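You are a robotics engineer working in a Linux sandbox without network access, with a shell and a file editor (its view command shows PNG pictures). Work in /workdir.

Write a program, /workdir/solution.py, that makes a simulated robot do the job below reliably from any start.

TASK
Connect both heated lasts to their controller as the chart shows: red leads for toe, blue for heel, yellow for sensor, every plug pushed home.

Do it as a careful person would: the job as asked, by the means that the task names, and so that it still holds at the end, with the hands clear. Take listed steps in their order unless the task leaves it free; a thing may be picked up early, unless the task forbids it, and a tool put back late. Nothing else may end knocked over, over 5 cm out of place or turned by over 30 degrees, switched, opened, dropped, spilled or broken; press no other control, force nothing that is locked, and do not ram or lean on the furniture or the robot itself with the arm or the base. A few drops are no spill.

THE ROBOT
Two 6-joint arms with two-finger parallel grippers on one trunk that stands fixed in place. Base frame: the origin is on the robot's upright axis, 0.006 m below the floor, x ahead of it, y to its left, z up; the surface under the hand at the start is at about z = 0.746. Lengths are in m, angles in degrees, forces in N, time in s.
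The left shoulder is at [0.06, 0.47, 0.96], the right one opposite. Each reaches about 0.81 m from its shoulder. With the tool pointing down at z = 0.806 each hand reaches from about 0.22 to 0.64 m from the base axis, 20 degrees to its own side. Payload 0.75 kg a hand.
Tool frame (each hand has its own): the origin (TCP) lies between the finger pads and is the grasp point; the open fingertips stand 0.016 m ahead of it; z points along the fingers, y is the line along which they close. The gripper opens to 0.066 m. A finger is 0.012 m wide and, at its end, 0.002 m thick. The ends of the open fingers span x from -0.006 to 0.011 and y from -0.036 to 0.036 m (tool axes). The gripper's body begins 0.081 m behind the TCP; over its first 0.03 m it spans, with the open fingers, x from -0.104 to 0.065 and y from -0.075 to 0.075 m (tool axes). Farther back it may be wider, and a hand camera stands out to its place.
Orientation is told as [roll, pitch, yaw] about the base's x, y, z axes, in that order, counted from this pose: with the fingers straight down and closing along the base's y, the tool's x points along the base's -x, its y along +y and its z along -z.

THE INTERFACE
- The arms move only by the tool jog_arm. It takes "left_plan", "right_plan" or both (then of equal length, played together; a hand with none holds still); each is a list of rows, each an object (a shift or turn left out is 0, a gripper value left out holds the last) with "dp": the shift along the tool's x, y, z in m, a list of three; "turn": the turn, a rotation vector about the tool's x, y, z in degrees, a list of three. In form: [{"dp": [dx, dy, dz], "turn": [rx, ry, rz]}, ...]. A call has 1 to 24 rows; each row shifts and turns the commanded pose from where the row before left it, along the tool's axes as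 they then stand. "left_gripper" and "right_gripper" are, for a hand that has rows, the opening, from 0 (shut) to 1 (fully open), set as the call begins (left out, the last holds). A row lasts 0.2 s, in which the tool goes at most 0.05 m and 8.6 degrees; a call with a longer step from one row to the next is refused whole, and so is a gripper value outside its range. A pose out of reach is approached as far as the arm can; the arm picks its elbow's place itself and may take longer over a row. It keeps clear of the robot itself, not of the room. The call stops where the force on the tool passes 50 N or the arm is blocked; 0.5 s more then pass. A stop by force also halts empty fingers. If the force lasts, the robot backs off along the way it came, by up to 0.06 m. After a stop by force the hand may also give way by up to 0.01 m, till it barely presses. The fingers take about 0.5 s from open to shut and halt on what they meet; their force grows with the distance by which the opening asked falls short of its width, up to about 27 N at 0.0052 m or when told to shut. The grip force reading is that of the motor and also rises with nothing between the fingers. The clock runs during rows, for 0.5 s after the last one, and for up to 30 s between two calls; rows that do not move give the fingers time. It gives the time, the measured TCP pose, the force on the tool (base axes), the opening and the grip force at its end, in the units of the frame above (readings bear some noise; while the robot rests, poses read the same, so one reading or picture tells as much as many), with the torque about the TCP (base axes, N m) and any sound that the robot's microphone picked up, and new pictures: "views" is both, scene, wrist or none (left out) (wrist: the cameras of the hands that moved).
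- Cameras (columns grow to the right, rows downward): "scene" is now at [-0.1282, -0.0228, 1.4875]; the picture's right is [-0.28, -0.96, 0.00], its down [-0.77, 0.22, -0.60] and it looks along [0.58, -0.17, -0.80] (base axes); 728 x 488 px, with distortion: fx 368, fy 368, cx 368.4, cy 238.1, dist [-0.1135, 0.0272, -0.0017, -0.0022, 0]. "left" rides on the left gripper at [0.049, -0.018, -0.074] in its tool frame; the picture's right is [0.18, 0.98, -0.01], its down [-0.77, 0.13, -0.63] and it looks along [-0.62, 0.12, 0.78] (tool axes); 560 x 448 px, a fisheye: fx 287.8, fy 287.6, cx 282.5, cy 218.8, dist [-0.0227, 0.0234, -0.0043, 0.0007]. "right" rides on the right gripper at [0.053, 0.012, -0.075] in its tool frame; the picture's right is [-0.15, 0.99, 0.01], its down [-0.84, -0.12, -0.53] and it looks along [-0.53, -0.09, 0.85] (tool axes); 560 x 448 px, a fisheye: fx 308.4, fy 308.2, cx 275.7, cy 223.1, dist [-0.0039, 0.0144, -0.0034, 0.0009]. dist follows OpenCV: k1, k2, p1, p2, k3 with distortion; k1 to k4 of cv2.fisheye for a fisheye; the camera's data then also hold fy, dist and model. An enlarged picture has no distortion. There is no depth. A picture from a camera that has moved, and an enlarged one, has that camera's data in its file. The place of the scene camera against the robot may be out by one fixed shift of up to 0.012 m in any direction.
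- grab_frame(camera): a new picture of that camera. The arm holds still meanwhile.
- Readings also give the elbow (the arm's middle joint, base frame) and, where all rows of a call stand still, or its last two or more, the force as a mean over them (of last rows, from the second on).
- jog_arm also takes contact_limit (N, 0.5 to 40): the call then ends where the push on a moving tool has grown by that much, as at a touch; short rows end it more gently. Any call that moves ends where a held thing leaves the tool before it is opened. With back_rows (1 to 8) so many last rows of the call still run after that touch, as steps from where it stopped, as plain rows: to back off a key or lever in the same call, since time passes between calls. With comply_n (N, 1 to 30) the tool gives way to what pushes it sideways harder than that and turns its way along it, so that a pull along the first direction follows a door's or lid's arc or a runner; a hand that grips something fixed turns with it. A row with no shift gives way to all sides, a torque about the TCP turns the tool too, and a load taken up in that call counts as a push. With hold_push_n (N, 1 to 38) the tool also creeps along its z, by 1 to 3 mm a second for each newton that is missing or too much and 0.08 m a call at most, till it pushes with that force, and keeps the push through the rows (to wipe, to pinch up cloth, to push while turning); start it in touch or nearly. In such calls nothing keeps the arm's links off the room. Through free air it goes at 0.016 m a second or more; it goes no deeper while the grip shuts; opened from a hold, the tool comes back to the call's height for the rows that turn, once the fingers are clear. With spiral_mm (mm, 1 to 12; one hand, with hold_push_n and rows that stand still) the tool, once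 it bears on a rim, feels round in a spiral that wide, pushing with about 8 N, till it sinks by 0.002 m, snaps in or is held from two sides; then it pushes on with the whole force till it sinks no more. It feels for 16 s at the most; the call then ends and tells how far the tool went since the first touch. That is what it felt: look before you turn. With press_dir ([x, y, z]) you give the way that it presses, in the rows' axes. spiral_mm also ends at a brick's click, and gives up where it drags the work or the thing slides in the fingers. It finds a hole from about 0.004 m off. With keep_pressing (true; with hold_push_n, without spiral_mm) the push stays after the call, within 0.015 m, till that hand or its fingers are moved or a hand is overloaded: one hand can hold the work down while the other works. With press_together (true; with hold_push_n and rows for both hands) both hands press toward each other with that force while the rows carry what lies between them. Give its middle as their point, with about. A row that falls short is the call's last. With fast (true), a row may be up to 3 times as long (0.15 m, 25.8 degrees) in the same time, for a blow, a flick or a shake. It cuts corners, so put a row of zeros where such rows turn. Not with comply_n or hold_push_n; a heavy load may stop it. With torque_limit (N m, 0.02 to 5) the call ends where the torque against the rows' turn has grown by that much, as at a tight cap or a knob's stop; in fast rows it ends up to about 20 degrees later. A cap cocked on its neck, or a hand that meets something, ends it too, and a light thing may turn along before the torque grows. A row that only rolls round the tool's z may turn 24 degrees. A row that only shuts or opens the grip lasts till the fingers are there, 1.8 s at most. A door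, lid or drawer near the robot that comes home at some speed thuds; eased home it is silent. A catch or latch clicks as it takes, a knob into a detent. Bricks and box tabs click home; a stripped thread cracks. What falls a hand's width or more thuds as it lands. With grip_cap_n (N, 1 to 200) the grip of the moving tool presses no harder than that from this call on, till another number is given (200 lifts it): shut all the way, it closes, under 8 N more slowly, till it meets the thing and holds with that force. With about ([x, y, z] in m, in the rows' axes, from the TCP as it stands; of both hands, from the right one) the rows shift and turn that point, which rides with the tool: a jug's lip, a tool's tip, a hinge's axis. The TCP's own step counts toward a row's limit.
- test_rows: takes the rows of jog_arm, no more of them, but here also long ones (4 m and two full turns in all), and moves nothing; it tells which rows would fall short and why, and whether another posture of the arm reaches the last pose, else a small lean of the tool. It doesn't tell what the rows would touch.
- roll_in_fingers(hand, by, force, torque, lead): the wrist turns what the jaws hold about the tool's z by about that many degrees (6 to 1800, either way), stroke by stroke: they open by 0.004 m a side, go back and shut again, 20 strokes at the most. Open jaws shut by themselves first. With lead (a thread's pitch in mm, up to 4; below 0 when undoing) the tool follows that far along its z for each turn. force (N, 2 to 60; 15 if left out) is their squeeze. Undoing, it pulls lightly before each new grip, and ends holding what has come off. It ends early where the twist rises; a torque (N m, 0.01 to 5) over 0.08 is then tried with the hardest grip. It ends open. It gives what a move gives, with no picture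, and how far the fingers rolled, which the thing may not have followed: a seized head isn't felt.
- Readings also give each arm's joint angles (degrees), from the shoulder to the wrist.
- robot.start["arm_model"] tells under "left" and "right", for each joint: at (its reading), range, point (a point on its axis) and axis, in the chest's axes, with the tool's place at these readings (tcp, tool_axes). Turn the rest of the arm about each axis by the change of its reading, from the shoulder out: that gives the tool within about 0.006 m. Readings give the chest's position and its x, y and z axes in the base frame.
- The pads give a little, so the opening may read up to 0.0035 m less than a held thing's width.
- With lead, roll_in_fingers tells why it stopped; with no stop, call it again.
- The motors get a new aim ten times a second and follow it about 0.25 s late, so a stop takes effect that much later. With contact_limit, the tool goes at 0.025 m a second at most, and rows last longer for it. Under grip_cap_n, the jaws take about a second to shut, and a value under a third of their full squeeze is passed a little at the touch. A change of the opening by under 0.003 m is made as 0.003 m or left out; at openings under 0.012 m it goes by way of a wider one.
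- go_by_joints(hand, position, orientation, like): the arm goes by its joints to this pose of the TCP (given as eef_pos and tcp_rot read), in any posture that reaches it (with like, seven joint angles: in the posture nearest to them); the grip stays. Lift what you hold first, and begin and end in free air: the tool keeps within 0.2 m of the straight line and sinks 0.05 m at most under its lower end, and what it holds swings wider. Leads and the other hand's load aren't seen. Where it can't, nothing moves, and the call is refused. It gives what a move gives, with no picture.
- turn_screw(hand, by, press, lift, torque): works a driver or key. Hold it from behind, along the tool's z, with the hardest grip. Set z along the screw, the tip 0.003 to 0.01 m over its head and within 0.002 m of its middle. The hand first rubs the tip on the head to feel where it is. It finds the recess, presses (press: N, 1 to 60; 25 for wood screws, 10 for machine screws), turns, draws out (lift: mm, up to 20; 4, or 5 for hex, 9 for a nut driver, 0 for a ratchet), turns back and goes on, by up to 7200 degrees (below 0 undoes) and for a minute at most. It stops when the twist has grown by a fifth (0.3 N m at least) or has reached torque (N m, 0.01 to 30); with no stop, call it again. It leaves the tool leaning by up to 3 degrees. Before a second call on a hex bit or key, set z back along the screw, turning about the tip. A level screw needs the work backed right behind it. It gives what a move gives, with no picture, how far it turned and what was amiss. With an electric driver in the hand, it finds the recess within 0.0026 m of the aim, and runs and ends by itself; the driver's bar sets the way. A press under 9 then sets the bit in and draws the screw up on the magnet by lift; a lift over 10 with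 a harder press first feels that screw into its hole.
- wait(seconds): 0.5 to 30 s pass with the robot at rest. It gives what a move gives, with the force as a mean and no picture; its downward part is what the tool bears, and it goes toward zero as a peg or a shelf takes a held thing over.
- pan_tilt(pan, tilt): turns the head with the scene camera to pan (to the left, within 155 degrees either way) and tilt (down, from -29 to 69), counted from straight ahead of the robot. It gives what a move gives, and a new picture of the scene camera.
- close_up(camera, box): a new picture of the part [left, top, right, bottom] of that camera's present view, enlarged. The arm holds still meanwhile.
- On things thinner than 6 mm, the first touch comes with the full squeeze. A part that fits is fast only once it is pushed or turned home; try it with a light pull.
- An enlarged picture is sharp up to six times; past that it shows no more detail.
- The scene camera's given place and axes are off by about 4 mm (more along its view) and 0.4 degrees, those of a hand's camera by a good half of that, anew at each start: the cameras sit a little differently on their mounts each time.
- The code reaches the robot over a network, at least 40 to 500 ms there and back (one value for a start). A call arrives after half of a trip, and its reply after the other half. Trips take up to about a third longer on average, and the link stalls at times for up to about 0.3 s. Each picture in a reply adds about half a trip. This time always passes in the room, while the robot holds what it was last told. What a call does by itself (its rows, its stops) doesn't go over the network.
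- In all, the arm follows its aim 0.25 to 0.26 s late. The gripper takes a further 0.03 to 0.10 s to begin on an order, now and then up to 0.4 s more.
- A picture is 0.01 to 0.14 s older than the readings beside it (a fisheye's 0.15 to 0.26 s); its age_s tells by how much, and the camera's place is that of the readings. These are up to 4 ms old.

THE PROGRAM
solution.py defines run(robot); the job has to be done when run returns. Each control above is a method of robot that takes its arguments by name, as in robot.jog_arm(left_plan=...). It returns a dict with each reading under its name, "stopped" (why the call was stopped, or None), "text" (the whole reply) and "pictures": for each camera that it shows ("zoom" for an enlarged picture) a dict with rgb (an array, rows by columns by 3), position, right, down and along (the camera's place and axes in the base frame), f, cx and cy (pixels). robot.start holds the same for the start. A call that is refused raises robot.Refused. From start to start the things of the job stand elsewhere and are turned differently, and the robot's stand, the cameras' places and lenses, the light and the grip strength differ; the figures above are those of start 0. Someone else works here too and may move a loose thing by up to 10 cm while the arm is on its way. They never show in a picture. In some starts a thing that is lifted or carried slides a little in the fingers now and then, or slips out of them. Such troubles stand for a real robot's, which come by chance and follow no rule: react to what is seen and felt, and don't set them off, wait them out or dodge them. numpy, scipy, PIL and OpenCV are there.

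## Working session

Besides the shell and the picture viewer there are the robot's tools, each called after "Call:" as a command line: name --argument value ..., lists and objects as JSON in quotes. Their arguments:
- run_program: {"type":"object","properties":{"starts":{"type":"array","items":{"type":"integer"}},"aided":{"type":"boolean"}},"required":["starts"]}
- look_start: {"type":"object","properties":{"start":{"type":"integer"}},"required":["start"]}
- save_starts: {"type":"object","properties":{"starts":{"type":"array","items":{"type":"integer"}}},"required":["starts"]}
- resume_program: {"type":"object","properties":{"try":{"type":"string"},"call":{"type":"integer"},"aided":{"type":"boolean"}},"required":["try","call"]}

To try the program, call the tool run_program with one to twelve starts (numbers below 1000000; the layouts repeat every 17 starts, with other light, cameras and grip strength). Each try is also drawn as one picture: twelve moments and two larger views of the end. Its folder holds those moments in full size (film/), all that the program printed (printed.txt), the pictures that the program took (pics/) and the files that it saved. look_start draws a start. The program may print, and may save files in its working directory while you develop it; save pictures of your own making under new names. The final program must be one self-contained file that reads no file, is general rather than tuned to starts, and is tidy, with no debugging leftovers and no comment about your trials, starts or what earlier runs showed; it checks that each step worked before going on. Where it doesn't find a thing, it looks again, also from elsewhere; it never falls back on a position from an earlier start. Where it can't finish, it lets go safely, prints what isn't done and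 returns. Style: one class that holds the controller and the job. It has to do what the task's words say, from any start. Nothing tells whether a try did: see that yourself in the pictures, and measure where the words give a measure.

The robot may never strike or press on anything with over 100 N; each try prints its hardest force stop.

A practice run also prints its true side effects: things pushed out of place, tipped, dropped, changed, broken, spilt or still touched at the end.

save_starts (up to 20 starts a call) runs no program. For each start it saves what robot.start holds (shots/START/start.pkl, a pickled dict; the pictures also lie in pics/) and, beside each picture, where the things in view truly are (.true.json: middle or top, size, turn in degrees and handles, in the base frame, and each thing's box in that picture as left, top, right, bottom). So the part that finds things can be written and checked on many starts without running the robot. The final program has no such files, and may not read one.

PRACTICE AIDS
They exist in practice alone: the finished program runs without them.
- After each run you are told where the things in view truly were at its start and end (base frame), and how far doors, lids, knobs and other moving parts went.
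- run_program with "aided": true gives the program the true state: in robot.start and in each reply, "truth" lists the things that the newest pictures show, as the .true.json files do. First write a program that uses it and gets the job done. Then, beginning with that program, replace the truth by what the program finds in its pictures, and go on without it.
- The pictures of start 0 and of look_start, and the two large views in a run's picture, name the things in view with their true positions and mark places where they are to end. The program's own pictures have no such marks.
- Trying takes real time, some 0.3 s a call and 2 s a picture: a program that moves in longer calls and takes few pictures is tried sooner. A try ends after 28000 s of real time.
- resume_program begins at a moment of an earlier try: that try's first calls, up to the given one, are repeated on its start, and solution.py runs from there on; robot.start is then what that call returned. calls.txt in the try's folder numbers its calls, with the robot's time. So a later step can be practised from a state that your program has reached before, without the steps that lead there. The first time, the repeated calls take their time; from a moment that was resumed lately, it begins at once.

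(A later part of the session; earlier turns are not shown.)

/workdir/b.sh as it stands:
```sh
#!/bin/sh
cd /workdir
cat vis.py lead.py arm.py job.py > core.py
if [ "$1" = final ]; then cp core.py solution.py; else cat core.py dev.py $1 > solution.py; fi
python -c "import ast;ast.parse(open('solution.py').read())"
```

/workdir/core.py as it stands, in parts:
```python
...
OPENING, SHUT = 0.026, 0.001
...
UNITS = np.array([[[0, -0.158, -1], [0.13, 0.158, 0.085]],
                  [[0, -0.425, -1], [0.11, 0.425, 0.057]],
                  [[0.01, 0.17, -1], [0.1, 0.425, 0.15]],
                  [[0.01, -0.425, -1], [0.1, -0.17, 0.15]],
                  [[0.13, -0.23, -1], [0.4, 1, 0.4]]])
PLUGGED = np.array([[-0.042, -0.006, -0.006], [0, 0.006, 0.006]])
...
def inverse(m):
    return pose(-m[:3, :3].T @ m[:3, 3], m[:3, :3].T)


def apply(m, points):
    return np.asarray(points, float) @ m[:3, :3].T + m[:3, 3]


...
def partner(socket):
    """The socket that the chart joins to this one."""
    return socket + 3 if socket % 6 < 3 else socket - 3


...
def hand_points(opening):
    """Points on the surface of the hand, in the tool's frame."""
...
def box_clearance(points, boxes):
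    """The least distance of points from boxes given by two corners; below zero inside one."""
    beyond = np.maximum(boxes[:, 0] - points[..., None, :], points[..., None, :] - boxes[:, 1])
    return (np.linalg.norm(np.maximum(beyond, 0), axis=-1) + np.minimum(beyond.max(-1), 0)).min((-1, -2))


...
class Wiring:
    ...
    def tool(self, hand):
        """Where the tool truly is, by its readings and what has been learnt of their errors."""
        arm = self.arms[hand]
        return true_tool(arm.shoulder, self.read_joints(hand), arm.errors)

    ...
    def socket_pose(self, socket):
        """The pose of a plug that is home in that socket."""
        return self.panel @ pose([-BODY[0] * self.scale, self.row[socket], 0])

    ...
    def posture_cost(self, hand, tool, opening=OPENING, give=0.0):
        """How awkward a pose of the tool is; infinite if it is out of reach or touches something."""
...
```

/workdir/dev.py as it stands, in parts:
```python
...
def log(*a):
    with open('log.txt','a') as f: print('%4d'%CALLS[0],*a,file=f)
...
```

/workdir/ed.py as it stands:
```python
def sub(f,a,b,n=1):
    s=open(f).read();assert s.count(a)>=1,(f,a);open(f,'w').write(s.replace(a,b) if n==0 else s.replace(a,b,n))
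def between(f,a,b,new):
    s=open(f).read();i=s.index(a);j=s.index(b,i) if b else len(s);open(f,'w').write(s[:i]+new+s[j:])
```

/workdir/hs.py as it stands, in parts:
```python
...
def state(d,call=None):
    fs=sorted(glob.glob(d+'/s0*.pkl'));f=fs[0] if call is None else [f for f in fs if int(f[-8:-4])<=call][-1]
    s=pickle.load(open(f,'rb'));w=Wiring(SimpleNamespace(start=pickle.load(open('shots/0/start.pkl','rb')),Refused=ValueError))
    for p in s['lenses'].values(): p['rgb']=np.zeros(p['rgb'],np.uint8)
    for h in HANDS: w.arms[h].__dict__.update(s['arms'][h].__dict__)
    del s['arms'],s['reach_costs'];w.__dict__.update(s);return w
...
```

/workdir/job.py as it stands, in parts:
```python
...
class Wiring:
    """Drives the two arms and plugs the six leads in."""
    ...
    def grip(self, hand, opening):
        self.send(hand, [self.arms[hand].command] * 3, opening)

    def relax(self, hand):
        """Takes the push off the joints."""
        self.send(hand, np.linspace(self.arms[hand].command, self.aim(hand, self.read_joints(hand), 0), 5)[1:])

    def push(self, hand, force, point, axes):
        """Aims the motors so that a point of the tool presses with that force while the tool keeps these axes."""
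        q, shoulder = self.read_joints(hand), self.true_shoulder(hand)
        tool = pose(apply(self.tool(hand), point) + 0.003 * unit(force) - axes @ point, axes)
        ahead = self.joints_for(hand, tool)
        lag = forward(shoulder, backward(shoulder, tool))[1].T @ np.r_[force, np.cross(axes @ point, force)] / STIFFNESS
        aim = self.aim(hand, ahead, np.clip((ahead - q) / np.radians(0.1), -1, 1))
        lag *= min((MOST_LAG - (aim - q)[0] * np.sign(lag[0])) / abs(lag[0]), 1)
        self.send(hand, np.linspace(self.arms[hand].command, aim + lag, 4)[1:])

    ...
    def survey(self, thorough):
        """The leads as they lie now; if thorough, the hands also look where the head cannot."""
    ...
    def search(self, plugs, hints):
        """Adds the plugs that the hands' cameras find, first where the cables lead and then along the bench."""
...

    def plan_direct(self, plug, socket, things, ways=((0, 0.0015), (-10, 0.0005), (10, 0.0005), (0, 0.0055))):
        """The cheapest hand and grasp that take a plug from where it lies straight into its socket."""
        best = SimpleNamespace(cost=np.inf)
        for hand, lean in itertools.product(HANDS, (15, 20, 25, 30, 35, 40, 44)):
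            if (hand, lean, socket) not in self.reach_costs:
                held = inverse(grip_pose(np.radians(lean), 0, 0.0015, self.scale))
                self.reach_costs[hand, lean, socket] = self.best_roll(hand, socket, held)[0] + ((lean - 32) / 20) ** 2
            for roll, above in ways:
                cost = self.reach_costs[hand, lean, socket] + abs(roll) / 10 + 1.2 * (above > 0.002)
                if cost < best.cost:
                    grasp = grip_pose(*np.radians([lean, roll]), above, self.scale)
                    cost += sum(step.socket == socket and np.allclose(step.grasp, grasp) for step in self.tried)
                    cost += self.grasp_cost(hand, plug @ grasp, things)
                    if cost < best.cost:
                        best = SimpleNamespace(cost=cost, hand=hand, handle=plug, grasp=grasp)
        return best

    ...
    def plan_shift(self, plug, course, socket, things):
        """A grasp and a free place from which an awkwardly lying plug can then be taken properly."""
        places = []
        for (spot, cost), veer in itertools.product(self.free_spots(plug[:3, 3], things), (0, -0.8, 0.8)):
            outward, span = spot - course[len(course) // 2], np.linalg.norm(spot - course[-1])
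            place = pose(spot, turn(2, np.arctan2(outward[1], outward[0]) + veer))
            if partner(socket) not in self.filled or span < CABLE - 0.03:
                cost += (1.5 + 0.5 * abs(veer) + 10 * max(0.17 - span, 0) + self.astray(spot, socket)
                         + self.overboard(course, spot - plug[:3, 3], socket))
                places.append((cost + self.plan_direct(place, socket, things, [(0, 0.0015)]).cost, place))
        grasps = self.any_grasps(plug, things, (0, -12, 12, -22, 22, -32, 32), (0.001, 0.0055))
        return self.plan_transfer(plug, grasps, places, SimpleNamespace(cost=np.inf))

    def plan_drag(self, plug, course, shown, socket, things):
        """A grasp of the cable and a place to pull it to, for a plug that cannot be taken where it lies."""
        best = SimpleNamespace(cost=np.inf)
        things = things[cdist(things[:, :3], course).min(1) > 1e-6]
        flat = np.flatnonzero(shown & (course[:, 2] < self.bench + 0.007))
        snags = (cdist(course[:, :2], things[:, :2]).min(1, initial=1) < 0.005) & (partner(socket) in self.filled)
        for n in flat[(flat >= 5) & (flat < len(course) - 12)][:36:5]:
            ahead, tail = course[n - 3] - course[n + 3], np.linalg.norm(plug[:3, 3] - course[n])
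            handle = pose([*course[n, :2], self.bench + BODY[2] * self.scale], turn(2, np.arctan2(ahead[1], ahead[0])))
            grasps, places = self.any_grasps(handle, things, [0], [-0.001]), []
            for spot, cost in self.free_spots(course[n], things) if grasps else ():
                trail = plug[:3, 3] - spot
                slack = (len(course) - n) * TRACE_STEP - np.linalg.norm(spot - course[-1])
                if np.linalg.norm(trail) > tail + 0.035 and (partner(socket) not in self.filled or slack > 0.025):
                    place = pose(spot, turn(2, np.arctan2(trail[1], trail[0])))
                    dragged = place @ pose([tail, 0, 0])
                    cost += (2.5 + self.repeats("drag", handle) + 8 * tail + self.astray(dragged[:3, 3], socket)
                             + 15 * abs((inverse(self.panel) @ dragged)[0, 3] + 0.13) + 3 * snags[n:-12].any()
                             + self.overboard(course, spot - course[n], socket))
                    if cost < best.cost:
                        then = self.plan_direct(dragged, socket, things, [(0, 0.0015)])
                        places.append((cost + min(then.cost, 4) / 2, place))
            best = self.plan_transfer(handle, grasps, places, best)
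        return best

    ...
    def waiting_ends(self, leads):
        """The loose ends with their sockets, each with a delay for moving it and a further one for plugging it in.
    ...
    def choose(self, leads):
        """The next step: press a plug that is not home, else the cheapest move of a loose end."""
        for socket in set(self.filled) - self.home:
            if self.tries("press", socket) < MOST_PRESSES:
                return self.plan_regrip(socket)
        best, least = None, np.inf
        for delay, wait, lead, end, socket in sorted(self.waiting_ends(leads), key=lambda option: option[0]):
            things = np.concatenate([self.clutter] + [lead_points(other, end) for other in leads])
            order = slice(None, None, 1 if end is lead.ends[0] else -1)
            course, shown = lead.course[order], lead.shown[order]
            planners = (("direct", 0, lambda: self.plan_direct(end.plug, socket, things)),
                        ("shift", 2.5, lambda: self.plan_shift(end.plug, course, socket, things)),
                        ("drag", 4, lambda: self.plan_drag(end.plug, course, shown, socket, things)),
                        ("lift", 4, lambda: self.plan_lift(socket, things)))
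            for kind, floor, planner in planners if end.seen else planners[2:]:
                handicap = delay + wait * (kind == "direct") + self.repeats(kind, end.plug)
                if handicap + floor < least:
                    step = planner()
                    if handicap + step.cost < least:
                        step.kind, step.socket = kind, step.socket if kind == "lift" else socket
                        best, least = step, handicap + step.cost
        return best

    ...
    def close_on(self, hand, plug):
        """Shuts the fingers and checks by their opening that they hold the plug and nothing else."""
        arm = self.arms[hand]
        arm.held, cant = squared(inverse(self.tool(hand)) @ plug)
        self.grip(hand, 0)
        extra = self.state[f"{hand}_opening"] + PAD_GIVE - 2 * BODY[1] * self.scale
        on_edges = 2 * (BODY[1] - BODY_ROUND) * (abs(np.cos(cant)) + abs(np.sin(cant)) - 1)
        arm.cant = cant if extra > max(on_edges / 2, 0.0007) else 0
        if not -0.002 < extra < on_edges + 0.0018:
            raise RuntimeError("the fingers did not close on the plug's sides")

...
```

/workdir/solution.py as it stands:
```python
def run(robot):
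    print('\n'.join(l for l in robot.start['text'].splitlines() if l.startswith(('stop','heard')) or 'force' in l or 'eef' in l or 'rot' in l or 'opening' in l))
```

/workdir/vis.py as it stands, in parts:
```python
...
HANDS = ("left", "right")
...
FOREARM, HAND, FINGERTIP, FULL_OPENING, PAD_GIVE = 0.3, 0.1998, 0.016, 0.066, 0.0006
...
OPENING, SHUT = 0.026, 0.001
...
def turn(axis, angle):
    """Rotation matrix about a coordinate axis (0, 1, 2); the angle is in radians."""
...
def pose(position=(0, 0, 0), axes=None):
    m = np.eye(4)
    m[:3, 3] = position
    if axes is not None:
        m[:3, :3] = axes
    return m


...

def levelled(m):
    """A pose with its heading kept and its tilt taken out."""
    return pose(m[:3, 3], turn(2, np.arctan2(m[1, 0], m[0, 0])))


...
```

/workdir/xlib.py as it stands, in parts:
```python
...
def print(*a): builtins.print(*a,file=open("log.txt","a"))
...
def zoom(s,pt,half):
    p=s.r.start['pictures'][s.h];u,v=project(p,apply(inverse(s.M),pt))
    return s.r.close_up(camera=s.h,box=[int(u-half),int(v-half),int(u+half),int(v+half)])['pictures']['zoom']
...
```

```bash
cd /workdir; ./b.sh; grep -o "limit at [0-9]* N" runs/0[234]*_start*/log.txt | awk -F'[: ]' '$4>54{print $1,$4}' | uniq | head -20; cat > an41.py <<'E'
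import glob,re,numpy as np
rows=[]
for R in sorted(glob.glob('runs/0[345]*_start*')):
    if R[5:8] not in('034','041','043','046','047','051'): continue
    try: L=open(R+'/log.txt').read().splitlines()
    except: continue
    for i,l in enumerate(L):
        if 'STEP' in l: kind=re.search(r'SHIFT-(\w+)',l);kind=kind[1] if kind else 'direct';first=True
        if re.match(r' *\d+   grip',l) and first:
            first=False;j=i-1
            while ' mv ' not in L[j]: j-=1
            m,f=[np.array(x.split(),float) for x in re.findall(r'\[([^\]]*)\]',L[j])[:2]]
            rows.append((R[5:],l.split()[0],kind,m,f,any('SETBACK' in x for x in L[i:i+4]),l.split()[2]))
F=np.array([np.linalg.norm(r[4]) for r in rows]);M=np.array([np.linalg.norm(r[3]) for r in rows])
print(len(rows),np.percentile(F,[50,90,99,100]),np.percentile(M,[50,90,99,100]))
for r,f,m in zip(rows,F,M):
    if f>22 or m>5: print(*r)
E
python an41.py; grep -B2 "!! jog_arm stopped" runs/04[1367]_*/log.txt runs/034*/log.txt | grep -v " f " | cut -c1-150 | grep -B1 -A0 "!!" | grep -A1 " mv " | head -60
```

```text
runs/022_start105/log.txt 62
runs/027_start226/log.txt 71
runs/029_start226/log.txt 66
981 [ 9.48683298 15.29705854 20.49869722 28.61817604] [1.70293864 3.07896086 5.09667824 7.33621156]
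041_start273 413 shift [-1.3  2.7  2. ] [-5. 11. 20.] False 0.013
041_start275 324 drag [4.1 1.5 3.1] [0. 0. 6.] False 0.0027
041_start282 151 shift [-0.1  3.1  4.2] [-3.  1.  8.] False 0.0146
041_start282 417 drag [0.5 0.2 5.6] [-13.   5.  25.] False 0.0031
041_start282 508 drag [-2.6  3.5  5.9] [-8.  9. 24.] False 0.0029
041_start282 544 drag [ 2.5 -1.8  6.2] [-11.  11.  19.] False 0.0036
046_start307 174 shift [-1.3 -0.   3. ] [-14.  16.   8.] False 0.0143
047_start327 277 direct [-2.9 -3.1 -4.6] [ 9. 11. -6.] False 0.0139
047_start328 551 direct [1.9 4.2 2.1] [-4.  6.  6.] False 0.0133
047_start338 177 shift [-2.2  0.5  3.5] [-16.   9.  20.] False 0.0139
047_start338 195 shift [-1.3  2.2  5.7] [-9.  8. 16.] False 0.0139
047_start338 243 shift [0.1 0.  6.1] [-9. 10. 13.] False 0.0139
047_start338 261 shift [-0.5  0.3  6. ] [-12.  16.  18.] False 0.0139
047_start338 280 direct [-2.7  0.7  5.8] [-8.  8. 12.] False 0.0143
047_start338 465 shift [2.  1.5 4.3] [-0.  8. 23.] False 0.017
runs/041_start275/log.txt- 216    mv [-3.5  0.5 -0.8] [-11. -10.   4.]
runs/041_start275/log.txt: 223    !! jog_arm stopped in row 4 (right hand): the force on the tool passed its limit at 50 N (the readings are from afte
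--
runs/041_start286/log.txt- 349    mv [-0.8 -0.3 -0.7] [-9. -6.  3.]
runs/041_start286/log.txt: 356    !! jog_arm stopped in row 4 (right hand): the held thing left the tool; the commanded pose is now the measured one [
--
runs/047_start338/log.txt- 448    mv [0.5 2.8 4.4] [ 1.  5. 19.]
runs/047_start338/log.txt: 449    !! jog_arm stopped in row 1 (left hand): the force on the tool passed its limit at 50 N (the readings are from after
--
runs/034_start241/log.txt- 241    mv [-4.1 -0.9 -0.6] [-11.   9.   6.]
runs/034_start241/log.txt: 250    !! jog_arm stopped in row 4 (left hand): the arm was blocked; the commanded pose is now the measured one ['heard: sn
```

```bash
cd /workdir; head -30 dl.py ps.py tops.py; ls -t *.py | head -20; cat lead.py
```

```text
==> dl.py <==
import json,pickle,glob,numpy as np,cv2
from PIL import Image
from scipy.spatial.transform import Rotation as Rot
np.set_printoptions(precision=4,suppress=True,linewidth=200)
def load(f):
    f=f.replace('.png','').replace('.json','')
    p=json.load(open(f+'.json'))
    for k in ('position','right','down','along','dist'):
        if k in p: p[k]=np.array(p[k],float)
    p['rgb']=np.array(Image.open(f+'.png').convert('RGB'))
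    return p
def rays(p,uv):
    uv=np.array(uv,float).reshape(-1,1,2)
    K=np.array([[p['f'],0,p['cx']],[0,p.get('fy',p['f']),p['cy']],[0,0,1]])
    if p.get('model')=='fisheye': n=cv2.fisheye.undistortPoints(uv,K,p['dist'])
    else: n=cv2.undistortPoints(uv,K,p.get('dist',np.zeros(5)))
    n=n.reshape(-1,2)
    return n[:,:1]*p['right']+n[:,1:]*p['down']+p['along']
def onplane(p,uv,n,d):
    r=rays(p,uv); n=np.array(n,float)
    return p['position']+r*((d-p['position']@n)/(r@n))[:,None]
def tablez(s):
    T=[t for t in json.load(open(f'shots/{s}/pics/000_scene.true.json'))['things'] if 'plug' in t['name']]
    return np.median([t['foot_top_z'][0] for t in T])

==> ps.py <==
import re,sys,glob
for d in sorted(glob.glob('runs/%s*'%sys.argv[1])):
    out=[];g=''
    for l in open(d+'/log.txt'):
        w=l.split()
        if 'STEP' in l: so=w[2][0].upper()+w[4]
        if ' held ' in l: g=w[-1]
        if 'PUSH' in l:
            st=re.findall(r'(\d+):\[\s*([-\d.]+)\s+([-\d.]+)\s+([-\d.]+)',l)
            lat=max([abs(complex(float(s[2]),float(s[3]))) for s in st] or [0])
            out.append('%s:%s%s/%.0f'%(so,st[-1][0] if st else 0,'' if 'True' in l else 'X',lat))
    print(d[9:],g,' '.join(out))

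==> tops.py <==
import sys,glob
from PIL import Image,ImageDraw
run,box,cols=sys.argv[1],eval(sys.argv[2]),int(sys.argv[3]);cs=sys.argv[4:]
w,h=box[2]-box[0],box[3]-box[1]
im=Image.new('RGB',(w*cols,h*((len(cs)-1)//cols+1)))
for i,c in enumerate(cs):
    a=Image.open('runs/%s/d%04d_top.jpg'%(run,int(c))).crop(box);ImageDraw.Draw(a).text((2,2),c,fill='lime');im.paste(a,(w*(i%cols),h*(i//cols)))
im.save('v/m.png')
an41.py
solution.py
core.py
an40.py
sv.py
job.py
vis.py
t_cal.py
mk_cal.py
rp2.py
rp349.py
res.py
an28.py
an27.py
an26.py
an25.py
an24.py
an23.py
dev.py
an21.py


# ---------------------------------------------------------------- leads on the bench

def top_view(pics, cameras, level, low, high):
    """Joins pictures taken from one place into a view from above of the plane z = level, 1 mm a pixel."""
    eye = cameras[0][:3, 3]
    view = {"position": eye, "right": [0, -1, 0], "down": [-1, 0, 0], "along": [0, 0, -1],
            "f": (eye[2] - level) * 1000, "cx": (high[1] - eye[1]) * 1000, "cy": (high[0] - eye[0]) * 1000}
    rows, columns = (int((high[k] - low[k]) * 250) for k in (0, 1))
    v, u = np.mgrid[:rows, :columns] * 0.004 + 0.0015
    points = np.stack([high[0] - v, high[1] - u, np.full(u.shape, level)], -1)
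    joined, total = {name: 0 for name in COLOURS + ("light",)}, 0
    for pic, camera in zip(pics, cameras):
        pixels = project(pic, apply(inverse(camera), points)).astype(np.float32)
        pixels = cv2.resize(np.clip(pixels, -5000, 5000), None, fx=4, fy=4)
        size = np.float32(pic["rgb"].shape[1::-1]) - 1
        weight = np.clip(np.minimum(pixels, size - pixels).min(-1), 0, 60) ** 2
        total = total + weight
        for name in joined:
            joined[name] = joined[name] + weight * cv2.remap(layers(pic)[name], pixels, None, cv2.INTER_LINEAR)
    view["layers"] = {name: layer / np.maximum(total, 1e-6) for name, layer in joined.items()}
    return view


def cable_map(view, colour):
    """How much each pixel of a top view looks like a cable of that colour, from 0 to 1."""
    tint = np.maximum(layers(view)[colour], 0)
    ridge = tint - cv2.GaussianBlur(tint, (0, 0), 4)
    return np.clip(ridge / 0.15, 0, 1) * np.clip((tint - 0.15) / 0.3, 0, 1)


def find_plugs(view, colour, level, scale, allowed):
    """Plugs that lie on the bench in a top view, as poses, the likeliest first."""
    camera = camera_pose(view)
    tint = np.clip((layers(view)[colour] - 0.15) / 0.25, 0, 1)
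    light = layers(view)["light"]
    dark = np.clip(1.5 - 2 * light / (cv2.morphologyEx(light, cv2.MORPH_CLOSE, np.ones((15, 15))) + 0.02), 0, 1)
    dark = cv2.GaussianBlur(dark * (1 - 0.7 * tint), (0, 0), 1)
    cable = cv2.dilate(cable_map(view, colour), np.ones((3, 3)))
    spots = np.argwhere(cv2.blur(tint, (10, 10))[::2, ::2] > 0.65)[:, ::-1] * 2
    if not len(spots):
        return []
    places = on_plane(camera, rays(view, spots), 2, level)
    keep = allowed(places)
    spots, places = spots[keep], places[keep]
    yaws = np.radians(np.arange(0, 360, 6))

    def mean(image, along, across):
        offsets = np.add.outer(along, 1j * np.array(across)).ravel() * scale * np.exp(1j * yaws)[:, None]
        u = np.clip(spots[:, 0, None, None] - np.round(offsets.imag).astype(int), 0, image.shape[1] - 1)
        v = np.clip(spots[:, 1, None, None] - np.round(offsets.real).astype(int), 0, image.shape[0] - 1)
        return image[v, u].mean(2)

    body = mean(tint, [-11, -4, 4, 11], [-5, 0, 5]) - 0.5 * mean(tint, [-22, 22], [-9, 9])
    score = (np.maximum(body, 0) ** 2 * (0.2 + mean(dark, [-21, -19, -17], [-1.5, 1.5]))
             * (0.2 + mean(cable, np.arange(-43, -26, 4), [0])))
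    found = []
    while len(score) and score.max() > 0.45:
        k, n = np.unravel_index(np.argmax(score), score.shape)
        weight = np.maximum(score - 0.88 * score[k, n], 0) * (np.cos(yaws - yaws[n]) > 0.9)
        weight[np.linalg.norm(places - places[k], axis=1) > 0.008] = 0
        yaw = np.angle(weight.sum(0) @ np.exp(1j * yaws))
        found.append(pose(np.average(places, 0, weight.sum(1)), turn(2, yaw)))
        score[np.all(np.abs(apply(inverse(found[-1]), places)) < [0.022, 0.011, 1], axis=1)] = 0
    return found


def cable_start(plug, scale):
    """Where the cable leaves a plug and the way it heads there, as complex numbers x + iy."""
    return complex(*apply(plug, [-(BODY[0] + BOOT_LENGTH) * scale, 0, 0])[:2]), -complex(*unit(plug[:2, 0]))


def trace_cable(view, support, start, way):
    """Beam search along a cable; each step holds its places, headings, costs and parents."""
    origin = complex(view["position"][0] + view["cy"] / 1000, view["position"][1] + view["cx"] / 1000)
    bends = np.radians([0, -5, 5, -11, 11, -20, 20, -40, 40])
    places = start + 1j * way * np.arange(-4, 5) * 0.001
    steps = [(places, np.full(9, way), np.arange(-4, 5) ** 2 * 0.1, None)]
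    for _ in range(int(1.2 * CABLE / TRACE_STEP)):
        places, ways, costs, _ = steps[-1]
        ways = (ways[:, None] * np.exp(1j * bends)).ravel()
        places = np.repeat(places, len(bends)) + TRACE_STEP * ways
        pixels = (origin - places) * 1000
        costs = (costs[:, None] + np.minimum(5 * bends ** 2, 1.6)).ravel()
        costs += 1 - sample(support, np.c_[pixels.imag, pixels.real], 0.4)
        cells = (np.round(pixels.real / 2) * 2000 + np.round(pixels.imag / 2)) * 100 + np.round(np.angle(ways) * 7)
        order = np.argsort(costs)
        best = order[np.sort(np.unique(cells[order], return_index=True)[1])[:700]]
        steps.append((places[best], ways[best], costs[best], best // len(bends)))
    return steps


def cable_course(steps, end=None):
    """The cheapest traced course, to a given cable end if there is one, and its cost per step."""
    def costs(n):
        places, ways, cost, _ = steps[n]
        if end is None:
            return cost
        return cost + np.abs(places - end[0]) / 0.002 + 3 * np.abs(ways + end[1]) ** 2

    whole = int(CABLE / TRACE_STEP)
    last = whole if end is None else min(range(int(0.8 * whole), len(steps)), key=lambda n: costs(n).min())
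    k = np.argmin(costs(last))
    cost, course = costs(last)[k] / last, []
    for places, _, _, parents in steps[last:0:-1]:
        course.append(places[k])
        k = parents[k]
    return np.array(course[::-1]), cost


def partner(socket):
    """The socket that the chart joins to this one."""
    return socket + 3 if socket % 6 < 3 else socket - 3


def pair_ends(view, colour, ends):
    """Groups cable ends of one colour into leads, each with its cable's course in the top view."""
    covered = np.maximum.reduce([layers(view)[other] for other in COLOURS]) > 0.3
    covered[int(view["cy"] + (view["position"][0] - DECK_SHADOW) * 1000):] = True
    support = np.maximum(cable_map(view, colour), 0.45 * covered)
    traces = [trace_cable(view, support, *end.start) for end in ends]
    links = []
    for i, j in itertools.permutations(range(len(ends)), 2):
        course, cost = cable_course(traces[i], ends[j].start)
        if None not in (ends[i].socket, ends[j].socket):
            cost = -1 if ends[i].socket == partner(ends[j].socket) else 1
        links.append((cost, i, j, course))
    pairs, singles, free = [], {}, set(range(len(ends)))
    for i, end in enumerate(ends):
        course, cost = cable_course(traces[i])
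        if cost < 0.6 or end.socket is not None:
            singles[i] = ([end], course)
    for cost, i, j, course in sorted(links, key=lambda link: link[0]):
        too_many = len(pairs) + len(free & set(singles)) > 2 and {i, j} <= set(singles)
        if cost < (0.9 if too_many else 0.55) and {i, j} <= free:
            free -= {i, j}
            pairs.append(([ends[i], ends[j]], course))
    for i in sorted(free & set(singles)):
        shared = [np.mean(np.abs(singles[i][1][:, None] - course).min(1) < 0.004) for _, course in pairs]
        if max(shared, default=0) < 0.6 or ends[i].socket is not None:
            pairs.append(singles[i])
    return pairs


def lift_course(course, ends, eye, bench):
    """Points on top of a cable, from its course in the top view; it rises toward a filled socket."""
    along = np.arange(len(course)) * TRACE_STEP
    rise = np.zeros(len(course))
    for end, distance in zip(ends, (along, along[::-1])):
        if end.socket is not None:
            rise = np.maximum(rise, (SOCKET_HEIGHT - 0.002) * ease(1 - distance / 0.14))
    points = np.c_[course.real, course.imag, np.full(len(course), bench + BODY[2])]
    return points + (eye - points) * ((rise - 0.0025) / (eye[2] - bench))[:, None]


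def seek_cable(pic, colour, camera, handle, eye):
    """The shift from where a cable seemed, from the eye, to lie on the bench to where a close picture shows it.

    Its place and its width in the picture tell how high it stands along that line of sight.
    """
    sight = eye - handle[:3, 3]
    rise, aside = np.mgrid[0:0.05:0.002, -0.012:0.0121:0.0005].reshape(2, -1)
    shifts = np.outer(rise, sight / sight[2]) + np.outer(aside, handle[:3, 1])
    piece = apply(handle, [[x, 0, CABLE_RADIUS - BODY[2]] for x in (-0.002, 0, 0.002)])
    points = apply(inverse(camera), piece + shifts[:, None])
    across = CABLE_RADIUS * unit(np.cross(points, handle[:3, 0] @ camera[:3, :3]))
    tint = np.clip(layers(pic)[colour] / 0.2 - 0.5, 0, 1)
    inside, beside = (np.mean([sample(tint, project(pic, points + k * across)) for k in ks], (0, 2))
                      for ks in ((-0.8, 0, 0.8), (-1.3, 1.3)))
    best = np.argmax(inside - beside / 2 - 25 * np.abs(aside) - 2 * rise)
    return shifts[best] if inside[best] - beside[best] / 2 > 0.55 else None


def lead_points(lead, taken):
    """Points on top of a lead, each with the cost of touching it, but for the end that is to be taken."""
    course = lead.course
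    if any(end is taken for end in lead.ends):
        course = course[25:] if taken is lead.ends[0] else course[:-25]
    top = np.array([[x, y, 1] for x in (-1, -0.5, 0, 0.5, 1) for y in (-1, 1)] + [[-1.5, 0, 0.5], [1.7, 0, 0.4]]) * BODY
    plugs = [apply(end.plug, top) for end in lead.ends if end is not taken and end.seen]
    return np.concatenate([np.insert(course, 3, 1.5, 1)] + [np.insert(points, 3, 3, 1) for points in plugs])


def other_things(view, leads, bench, panel):
    """Points on the coloured things that belong to no lead, each with the cost of touching it."""
    tint = np.maximum.reduce([layers(view)[colour] for colour in COLOURS]).astype(np.float32)
    blobs = cv2.morphologyEx(tint, cv2.MORPH_TOPHAT, np.ones((41, 41))) > 0.25
    blobs = cv2.morphologyEx(blobs.astype(np.uint8), cv2.MORPH_OPEN, np.ones((9, 9)))
    spots = np.argwhere(blobs[::4, ::4])[:, ::-1] * 4
    if not len(spots):
        return np.zeros((0, 4))
    points = on_plane(camera_pose(view), rays(view, spots), 2, bench + 0.012)
    local = apply(inverse(panel), points)
    points = points[(local[:, 0] > BENCH_FRONT) & ((local[:, 0] < -0.015) | (local[:, 1] > 0.45))]
    for end in (end for lead in leads for end in lead.ends if end.seen):
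        points = points[np.any(np.abs(apply(inverse(end.plug), points)) > [0.023, 0.019, 1], axis=1)]
    return np.insert(np.r_[points, points + [0, 0, 0.014]], 3, 4.5, 1)
```

```bash
cd /workdir; grep -n "arctan2" vis.py lead.py job.py | cut -c1-170; python - <<'E'
from ed import *
sub('vis.py','''def levelled(m):
    """A pose with its heading kept and its tilt taken out."""
    return pose(m[:3, 3], turn(2, np.arctan2(m[1, 0], m[0, 0])))''','''def heading(v):
    return np.arctan2(v[..., 1], v[..., 0])


def levelled(m):
    """A pose with its heading kept and its tilt taken out."""
    return pose(m[:3, 3], turn(2, heading(m[:3, 0])))''')
sub('lead.py','''def pair_ends(''','''def wound_heading(plug, course, socket):
    """A plug's heading, counted on along its cable from the way that this will leave the other socket."""
    start = 0.75 * np.pi * np.sign(partner(socket) - socket)
    return np.unwrap([start, *heading(np.diff(course[::-4], axis=0)), heading(plug[:3, 0])])[-1]


def pair_ends(''')
sub('job.py','turn(2, np.arctan2(outward[1], outward[0]) + veer)','turn(2, heading(outward) + veer)')
sub('job.py','turn(2, np.arctan2(ahead[1], ahead[0]))','turn(2, heading(ahead))')
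sub('job.py','turn(2, np.arctan2(trail[1], trail[0]))','turn(2, heading(trail))')
sub('job.py','''    def plan_direct(self, plug, socket, things, ways=((0, 0.0015), (-10, 0.0005), (10, 0.0005), (0, 0.0055))):
        """The cheapest hand and grasp that take a plug from where it lies straight into its socket."""
        best = SimpleNamespace(cost=np.inf)
''','''    def plan_direct(self, plug, course, socket, things, ways=((0, 0.0015), (-10, 0.0005), (10, 0.0005), (0, 0.0055))):
        """The cheapest hand and grasp that take a plug from where it lies straight into its socket.

        A wrist never turns the pin past its own shoulder; going the other way round would loop the cable.
        """
        best, wound = SimpleNamespace(cost=np.inf), wound_heading(plug, course, socket)
        loops = {hand: abs(wound - heading(plug[:3, 3] - self.arms[hand].shoulder)) > np.pi for hand in HANDS}
''')
sub('job.py','cost = self.reach_costs[hand, lean, socket] + abs(roll) / 10 + 1.2 * (above > 0.002)','cost = self.reach_costs[hand, lean, socket] + 6 * loops[hand] + abs(roll) / 10 + 1.2 * (above > 0.002)')
sub('job.py','self.plan_direct(place, socket,','self.plan_direct(place, course, socket,')
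sub('job.py','self.plan_direct(dragged, socket,','self.plan_direct(dragged, course, socket,')
sub('job.py','self.plan_direct(end.plug, socket,','self.plan_direct(end.plug, course, socket,')
sub('job.py','''    def push(self, hand''','''    def pinch(self, hand):
        """Shuts the fingers, easing off first if the hand bears on something, and gives their opening."""
        if np.linalg.norm(self.state[f"{hand}_force"]) > 18:
            self.relax(hand)
        self.grip(hand, 0)
        return self.state[f"{hand}_opening"]

    def push(self, hand''')
sub('job.py','''        self.grip(hand, 0)
        extra = self.state[f"{hand}_opening"] + PAD_GIVE''','''        extra = self.pinch(hand) + PAD_GIVE''')
sub('job.py','''        self.grip(hand, 0)
        if not SHUT < self.state[f"{hand}_opening"] < 3''','''        if not SHUT < self.pinch(hand) < 3''')
E
./b.sh; awk 'length>120' core.py; cat > an42.py <<'E'
import glob,pickle,json,sys,numpy as np,cv2,importlib.util
from multiprocessing import Pool
import core
sp=importlib.util.spec_from_file_location('old','v/core_v29.py');old=importlib.util.module_from_spec(sp);sp.loader.exec_module(old)
def load(p):
    d=json.load(open(p));d['rgb']=cv2.imread(p[:-4]+'png')[:,:,::-1].copy();return d
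def one(R):
    S=sorted(glob.glob(R+'/s????.pkl'));out=[]
    L=[p for p in sorted(glob.glob(R+'/pics/*zoom.json'),key=lambda p:int(p.split('/')[-1].split('_')[0])) if json.load(open(p))['position'][2]>1.3][-3*len(S):]
    T=pickle.load(open(S[-1],'rb'))['tried']
    for i,s in enumerate(S[:-1]):
        d=pickle.load(open(s,'rb'));w=core.Wiring.__new__(core.Wiring);w.__dict__.update(d)
        if len(w.tried)>=len(T): continue
        st=T[len(w.tried)]
        w.bench_pictures=lambda:[load(p) for p in L[3*i:3*i+3]]
        leads=w.survey(False)
        for _,_,lead,end,so in w.waiting_ends(leads):
            if so==st.socket and end.seen:
                c=lead.course[::1 if end is lead.ends[0] else -1];wd=core.wound_heading(end.plug,c,so)
                lp=abs(wd-core.heading(end.plug[:3,3]-w.arms[st.hand].shoulder))>np.pi
                if lp:
                    n=w.choose(leads)
                    print(s[5:],so,st.kind,st.hand,'%.1f'%st.cost,'wound %d'%np.degrees(wd),'->',n.socket,n.kind,n.hand,'%.1f'%n.cost,np.degrees(core.heading(n.place[:3,0])).round() if hasattr(n,'place') else '',flush=True)
if __name__=='__main__': Pool(2).map(one,sorted(glob.glob('runs/04[1367]_start*')),1)
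E
time OMP_NUM_THREADS=1 timeout 560 python an42.py
```

```text
vis.py:119:    return pose(m[:3, 3], turn(2, np.arctan2(m[1, 0], m[0, 0])))
vis.py:364:                x = np.r_[spots[i] - unit(step) * red, 0, np.arctan2(-step[0], step[1]), scale - 1]
job.py:458:            place = pose(spot, turn(2, np.arctan2(outward[1], outward[0]) + veer))
job.py:474:            handle = pose([*course[n, :2], self.bench + BODY[2] * self.scale], turn(2, np.arctan2(ahead[1], ahead[0])))
job.py:480:                    place = pose(spot, turn(2, np.arctan2(trail[1], trail[0])))
job.py:509:            way = [self.panel @ pose([x + t * dx, y + t * dy, z + height], turn(2, share * np.arctan2(dy, dx)))
041_start282/s0305.pkl 0 direct left 1.9 wound 140 -> 0 shift left 3.8 79.0
041_start286/s0412.pkl 9 shift right 2.9 wound -144 -> 8 press right 1.3 
046_start307/s0296.pkl 2 direct left 2.3 wound 140 -> 4 direct right 0.5 
046_start307/s0328.pkl 5 lift left 11.8 wound -472 -> 5 lift left 11.8 
047_start324/s0373.pkl 2 shift left 4.0 wound 156 -> 2 shift left 8.3 87.0
047_start324/s0392.pkl 2 direct left 0.9 wound 207 -> 2 shift left 6.7 100.0
047_start324/s0420.pkl 5 shift left 5.9 wound -455 -> 5 lift left 11.7 
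047_start324/s0433.pkl 5 shift left 6.4 wound -451 -> 5 lift left 11.7 
047_start324/s0446.pkl 5 lift left 11.7 wound -450 -> 5 lift left 11.7 
047_start328/s0286.pkl 1 direct left 2.4 wound 137 -> 1 shift left 3.4 101.0
047_start338/s0203.pkl 4 direct right 1.4 wound -149 -> 6 direct right 0.1 
047_start338/s0233.pkl 1 shift left 3.6 wound 489 -> 1 shift left 9.6 82.0
047_start338/s0269.pkl 1 direct left 3.4 wound 138 -> 1 shift left 3.8 85.0
047_start338/s0438.pkl 0 shift left 3.3 wound 123 -> 0 shift left 3.3 89.0
047_start338/s0454.pkl 0 shift left 3.3 wound 123 -> 0 shift left 3.3 91.0
real	7m31.016s
user	14m11.007s
sys	0m11.860s
```

```bash
cd /workdir; cp core.py v/core_v30.py; cat > solution.py <<'E'
import numpy as np
from scipy.spatial.transform import Rotation
def show(r): print([l for l in r['text'].splitlines() if l.startswith(('stop','heard')) or l.startswith('right') and ('force' in l or 'eef' in l or 'rot' in l or 'opening' in l)])
def run(robot):
    r=robot.start;show(r)
    for i in range(4):
        f=np.array(r['right_force'])
        if np.linalg.norm(f)<10: break
        A=Rotation.from_euler('xyz',r['right_tcp_rot'],degrees=True).as_matrix()@np.diag([-1.,1,-1])
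        r=robot.jog_arm(right_plan=[{'dp':(A.T@f/np.linalg.norm(f)*0.003).tolist()},{}]);show(r)
    show(robot.jog_arm(right_plan=[{}]*4,right_gripper=0))
E
```

```text
(no output)
```

Call:
resume_program --try "049_start346" --call 530

```text
start 346: the program ran to its end; ended at 1201 s after 5 calls; force stops 3, the hardest at 82 N; side effects: wj right heel lead b is still touched; picture: runs/057_start346/film.png
truly, at the start (base frame, m): red lead middle [0.424, 0.158, 0.743]; red plug middle [0.375, 0.32, 0.744], turned -146.0 degrees; red plug middle [0.381, 0.012, 0.745], turned -136.0 degrees; blue lead middle [0.428, 0.153, 0.741]; blue plug middle [0.466, 0.321, 0.744], turned -75.0 degrees; blue plug middle [0.4, -0.018, 0.744], turned -149.0 degrees; yellow lead middle [0.482, 0.097, 0.741]; yellow plug middle [0.473, 0.271, 0.744], turned 120.0 degrees; yellow plug middle [0.479, -0.079, 0.744], turned -125.0 degrees; red lead middle [0.363, -0.237, 0.741]; red plug middle [0.412, -0.073, 0.744], turned -82.0 degrees; red plug middle [0.373, -0.406, 0.744], turned -65.0 degrees; blue lead middle [0.444, -0.329, 0.741]; blue plug middle [0.444, -0.158, 0.744], turned -36.0 degrees; blue plug middle [0.421, -0.502, 0.744], turned -171.0 degrees; yellow lead middle [0.33, -0.356, 0.741]
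truly, at the end (base frame, m): red lead middle [0.374, 0.106, 0.741]; red plug middle [0.356, 0.277, 0.744], turned 3.0 degrees; red plug middle [0.339, -0.054, 0.744], turned 161.0 degrees; blue lead middle [0.449, 0.083, 0.764]; blue plug middle [0.545, 0.165, 0.78], turned -17.0 degrees; blue plug middle [0.51, -0.026, 0.78], turned 151.0 degrees; yellow lead middle [0.446, 0.043, 0.766]; yellow plug middle [0.539, 0.119, 0.78], turned -8.0 degrees; yellow plug middle [0.504, -0.072, 0.78], turned 80.0 degrees; red lead middle [0.397, -0.203, 0.763]; red plug middle [0.493, -0.117, 0.78], turned -72.0 degrees; red plug middle [0.457, -0.308, 0.779], turned -155.0 degrees; blue lead middle [0.359, -0.208, 0.749]; blue plug middle [0.358, -0.051, 0.746], turned 160.0 degrees; blue plug middle [0.447, -0.349, 0.745], turned 35.0 degrees; yellow lead middle [0.308, -0.182, 0.756]
['right_eef_pos: [0.4312, -0.3393, 0.7663]', 'right_tcp_rot: [17.4, -38.3, -65.2]', 'right_force: [-29.1, -6.5, 35.6]', 'right_opening: 0.0221', 'right_grasp_force: 0.0', 'stops so far: 4, the hardest at 82 N']
['right_eef_pos: [0.4311, -0.3393, 0.7662]', 'right_tcp_rot: [17.3, -38.3, -65.1]', 'right_force: [-24.5, -4.8, 29.8]', 'right_opening: 0.0224', 'right_grasp_force: 0.0', 'stops so far: 4, the hardest at 82 N']
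['right_eef_pos: [0.4303, -0.3396, 0.7662]', 'right_tcp_rot: [17.2, -38.1, -64.9]', 'right_force: [-16.3, -2.6, 20.6]', 'right_opening: 0.0234', 'right_grasp_force: 0.0', 'stops so far: 4, the hardest at 82 N']
['right_eef_pos: [0.4299, -0.3398, 0.7663]', 'right_tcp_rot: [17.1, -38.0, -64.5]', 'right_force: [-9.4, -1.9, 15.0]', 'right_opening: 0.0243', 'right_grasp_force: 0.0', 'stops so far: 4, the hardest at 82 N']
['right_eef_pos: [0.4298, -0.3399, 0.7666]', 'right_tcp_rot: [16.8, -37.8, -64.0]', 'right_force: [-4.9, 1.1, 7.3]', 'right_opening: 0.025', 'right_grasp_force: 0.1', 'stops so far: 4, the hardest at 82 N']
['right_eef_pos: [0.4302, -0.3381, 0.7664]', 'right_tcp_rot: [16.7, -37.5, -63.3]', 'right_force: [-2.3, 1.0, 5.5]', 'right_mean force: [-3.02, 0.96, 6.61]', 'right_opening: 0.0042', 'right_grasp_force: 28.8', 'stops so far: 4, the hardest at 82 N']
```

```bash
cd /workdir; cat > solution.py <<'E'
def run(robot):
    print([l for l in robot.start['text'].splitlines() if l.startswith(('stop','heard')) or 'force' in l or 'eef' in l or 'rot' in l or 'opening' in l])
E
```

```text
(no output)
```

Call:
resume_program --try "049_start346" --call 264

```text
start 346: the program ran to its end; ended at 601 s after 0 calls; force stops 2, the hardest at 82 N; side effects: the hand isn't clear of wj left sensor lead b; picture: runs/058_start346/film.png
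truly, at the start (base frame, m): red lead middle [0.424, 0.158, 0.743]; red plug middle [0.375, 0.32, 0.744], turned -146.0 degrees; red plug middle [0.381, 0.012, 0.745], turned -136.0 degrees; blue lead middle [0.428, 0.153, 0.741]; blue plug middle [0.466, 0.321, 0.744], turned -75.0 degrees; blue plug middle [0.4, -0.018, 0.744], turned -149.0 degrees; yellow lead middle [0.482, 0.097, 0.741]; yellow plug middle [0.473, 0.271, 0.744], turned 120.0 degrees; yellow plug middle [0.479, -0.079, 0.744], turned -125.0 degrees; red lead middle [0.363, -0.237, 0.741]; red plug middle [0.412, -0.073, 0.744], turned -82.0 degrees; red plug middle [0.373, -0.406, 0.744], turned -65.0 degrees; blue lead middle [0.444, -0.329, 0.741]; blue plug middle [0.444, -0.158, 0.744], turned -36.0 degrees; blue plug middle [0.421, -0.502, 0.744], turned -171.0 degrees; yellow lead middle [0.33, -0.356, 0.741]
truly, at the end (base frame, m): red lead middle [0.424, 0.158, 0.743]; red plug middle [0.375, 0.32, 0.744], turned -153.0 degrees; red plug middle [0.381, 0.012, 0.745], turned -136.0 degrees; blue lead middle [0.428, 0.153, 0.741]; blue plug middle [0.466, 0.321, 0.744], turned -77.0 degrees; blue plug middle [0.4, -0.018, 0.745], turned -97.0 degrees; yellow lead middle [0.461, 0.009, 0.775]; yellow plug middle [0.539, 0.119, 0.78], turned -85.0 degrees; yellow plug middle [0.476, -0.151, 0.754], turned -115.0 degrees; red lead middle [0.4, -0.204, 0.757]; red plug middle [0.493, -0.117, 0.78], turned -58.0 degrees; red plug middle [0.458, -0.308, 0.78], turned 124.0 degrees; blue lead middle [0.418, -0.276, 0.742]; blue plug middle [0.375, -0.11, 0.745], turned -81.0 degrees; blue plug middle [0.436, -0.449, 0.744], turned -120.0 degrees; yellow lead middle [0.33, -0.356, 0.741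]
['left_eef_pos: [0.2979, 0.4992, 1.0564]', 'left_tcp_rot: [-0.1, 0.9, -0.1]', 'left_force: [0.6, -1.0, 0.2]', 'left_opening: 0.0262', 'left_grasp_force: 0.1', 'right_eef_pos: [0.4705, -0.1538, 0.7923]', 'right_tcp_rot: [-43.7, -25.8, 81.7]', 'right_force: [-5.1, -3.7, 3.2]', 'right_opening: 0.0259', 'right_grasp_force: 0.0', 'stops so far: 3, the hardest at 82 N', 'stopped in row 10 (right hand): the force on the tool passed its limit at 82 N (the readings are from after the stop); the commanded pose is now the measured one']
```

```bash
cd /workdir; ./b.sh; cat > an43.py <<'E'
import glob,pickle,json,numpy as np,cv2
from core import *
np.set_printoptions(suppress=True,precision=1,linewidth=200)
d=pickle.load(open(sorted(glob.glob('runs/051_start346/s*.pkl'))[0],'rb'));w=Wiring.__new__(Wiring);w.__dict__.update(d)
w.filled={6:0,9:0,2:0}
for p,r in (([0.4705, -0.1538, 0.7923],[-43.7, -25.8, 81.7]),([0.4312, -0.3393, 0.7663],[17.4, -38.3, -65.2]),([0.4159, -0.4419, 0.7631],[-34.0, 10.5, 85.4])):
    w.state={'right_eef_pos':p,'right_tcp_rot':r};T=w.tool('right');P=apply(T,hand_points(OPENING));L=apply(inverse(w.panel),P)
    cu=box_clearance(L[:,None],UNITS);cp=box_clearance(L[:,None],np.array([PLUGGED+[0,w.row[s],0] for s in w.filled]))
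    print('unit',cu.min()*1e3,hand_points(OPENING)[cu.argmin()]*1e3,'plug',cp.min()*1e3,hand_points(OPENING)[cp.argmin()]*1e3,'bench',(P[:,2].min()-w.bench)*1e3,w.posture_cost('right',T,give=.004))
    for s in (6,9): print(s,apply(inverse(T)@w.socket_pose(s),[[.0135,0,0],[-.0135,0,0],[-.0225,0,0]])*1e3)
for n in (303,305):
    pic=json.load(open('runs/049_start346/pics/%d_zoom.json'%n));print(pic)
E
python an43.py; ls runs/058_start346/film | tail -2
```

```text
unit -0.33563645990730695 [  5. -15.  16.] plug 21.81217316587657 [-14.2  23.4 -10.4] bench 29.56835175146777 1.1335636459907306
6 [[-32.2   1.4  36.5]
 [-34.2  20.9  17.8]
 [-34.8  27.3  11.6]]
9 [[145.3 -42.6 -27.9]
 [143.4 -23.1 -46.5]
 [142.7 -16.7 -52.8]]
unit 6.906011019587099 [-5. 15. 16.] plug -2.921037404211896 [ 18.8  27.6 -23.6] bench 8.645102091921487 1.959651878715992
6 [[115.8 193.1 -70.6]
 [128.8 175.6 -86.5]
 [133.1 169.7 -91.8]]
9 [[  1.2  50.5  -6.4]
 [ 14.2  32.9 -22.3]
 [ 18.5  27.1 -27.6]]
unit 0.9325281973250332 [  5. -15.  16.] plug 62.246803329915075 [-112.  -22. -103.] bench 1.237220422078078 1.0067471802674965
6 [[-316.7 -109.   -35.1]
 [-320.4  -87.4  -50.8]
 [-321.6  -80.2  -56.1]]
9 [[-129.7  -61.9  -14.8]
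 [-133.4  -40.2  -30.5]
 [-134.7  -33.   -35.8]]
{'position': [0.383, -0.1916, 0.8402], 'right': [-0.7035, 0.5449, -0.4564], 'down': [-0.0556, 0.5979, 0.7996], 'along': [0.7086, 0.5879, -0.3903], 'f': 871.7, 'cx': 263.1, 'cy': 659.9, 'age_s': 0.229}
{'position': [0.391, -0.1855, 0.8277], 'right': [-0.701, 0.5503, -0.4536], 'down': [-0.0499, 0.5966, 0.801], 'along': [0.7115, 0.584, -0.3908], 'f': 881.5, 'cx': 261.3, 'cy': 573.0, 'age_s': 0.224}
10_601s.png
11_601s.png
```

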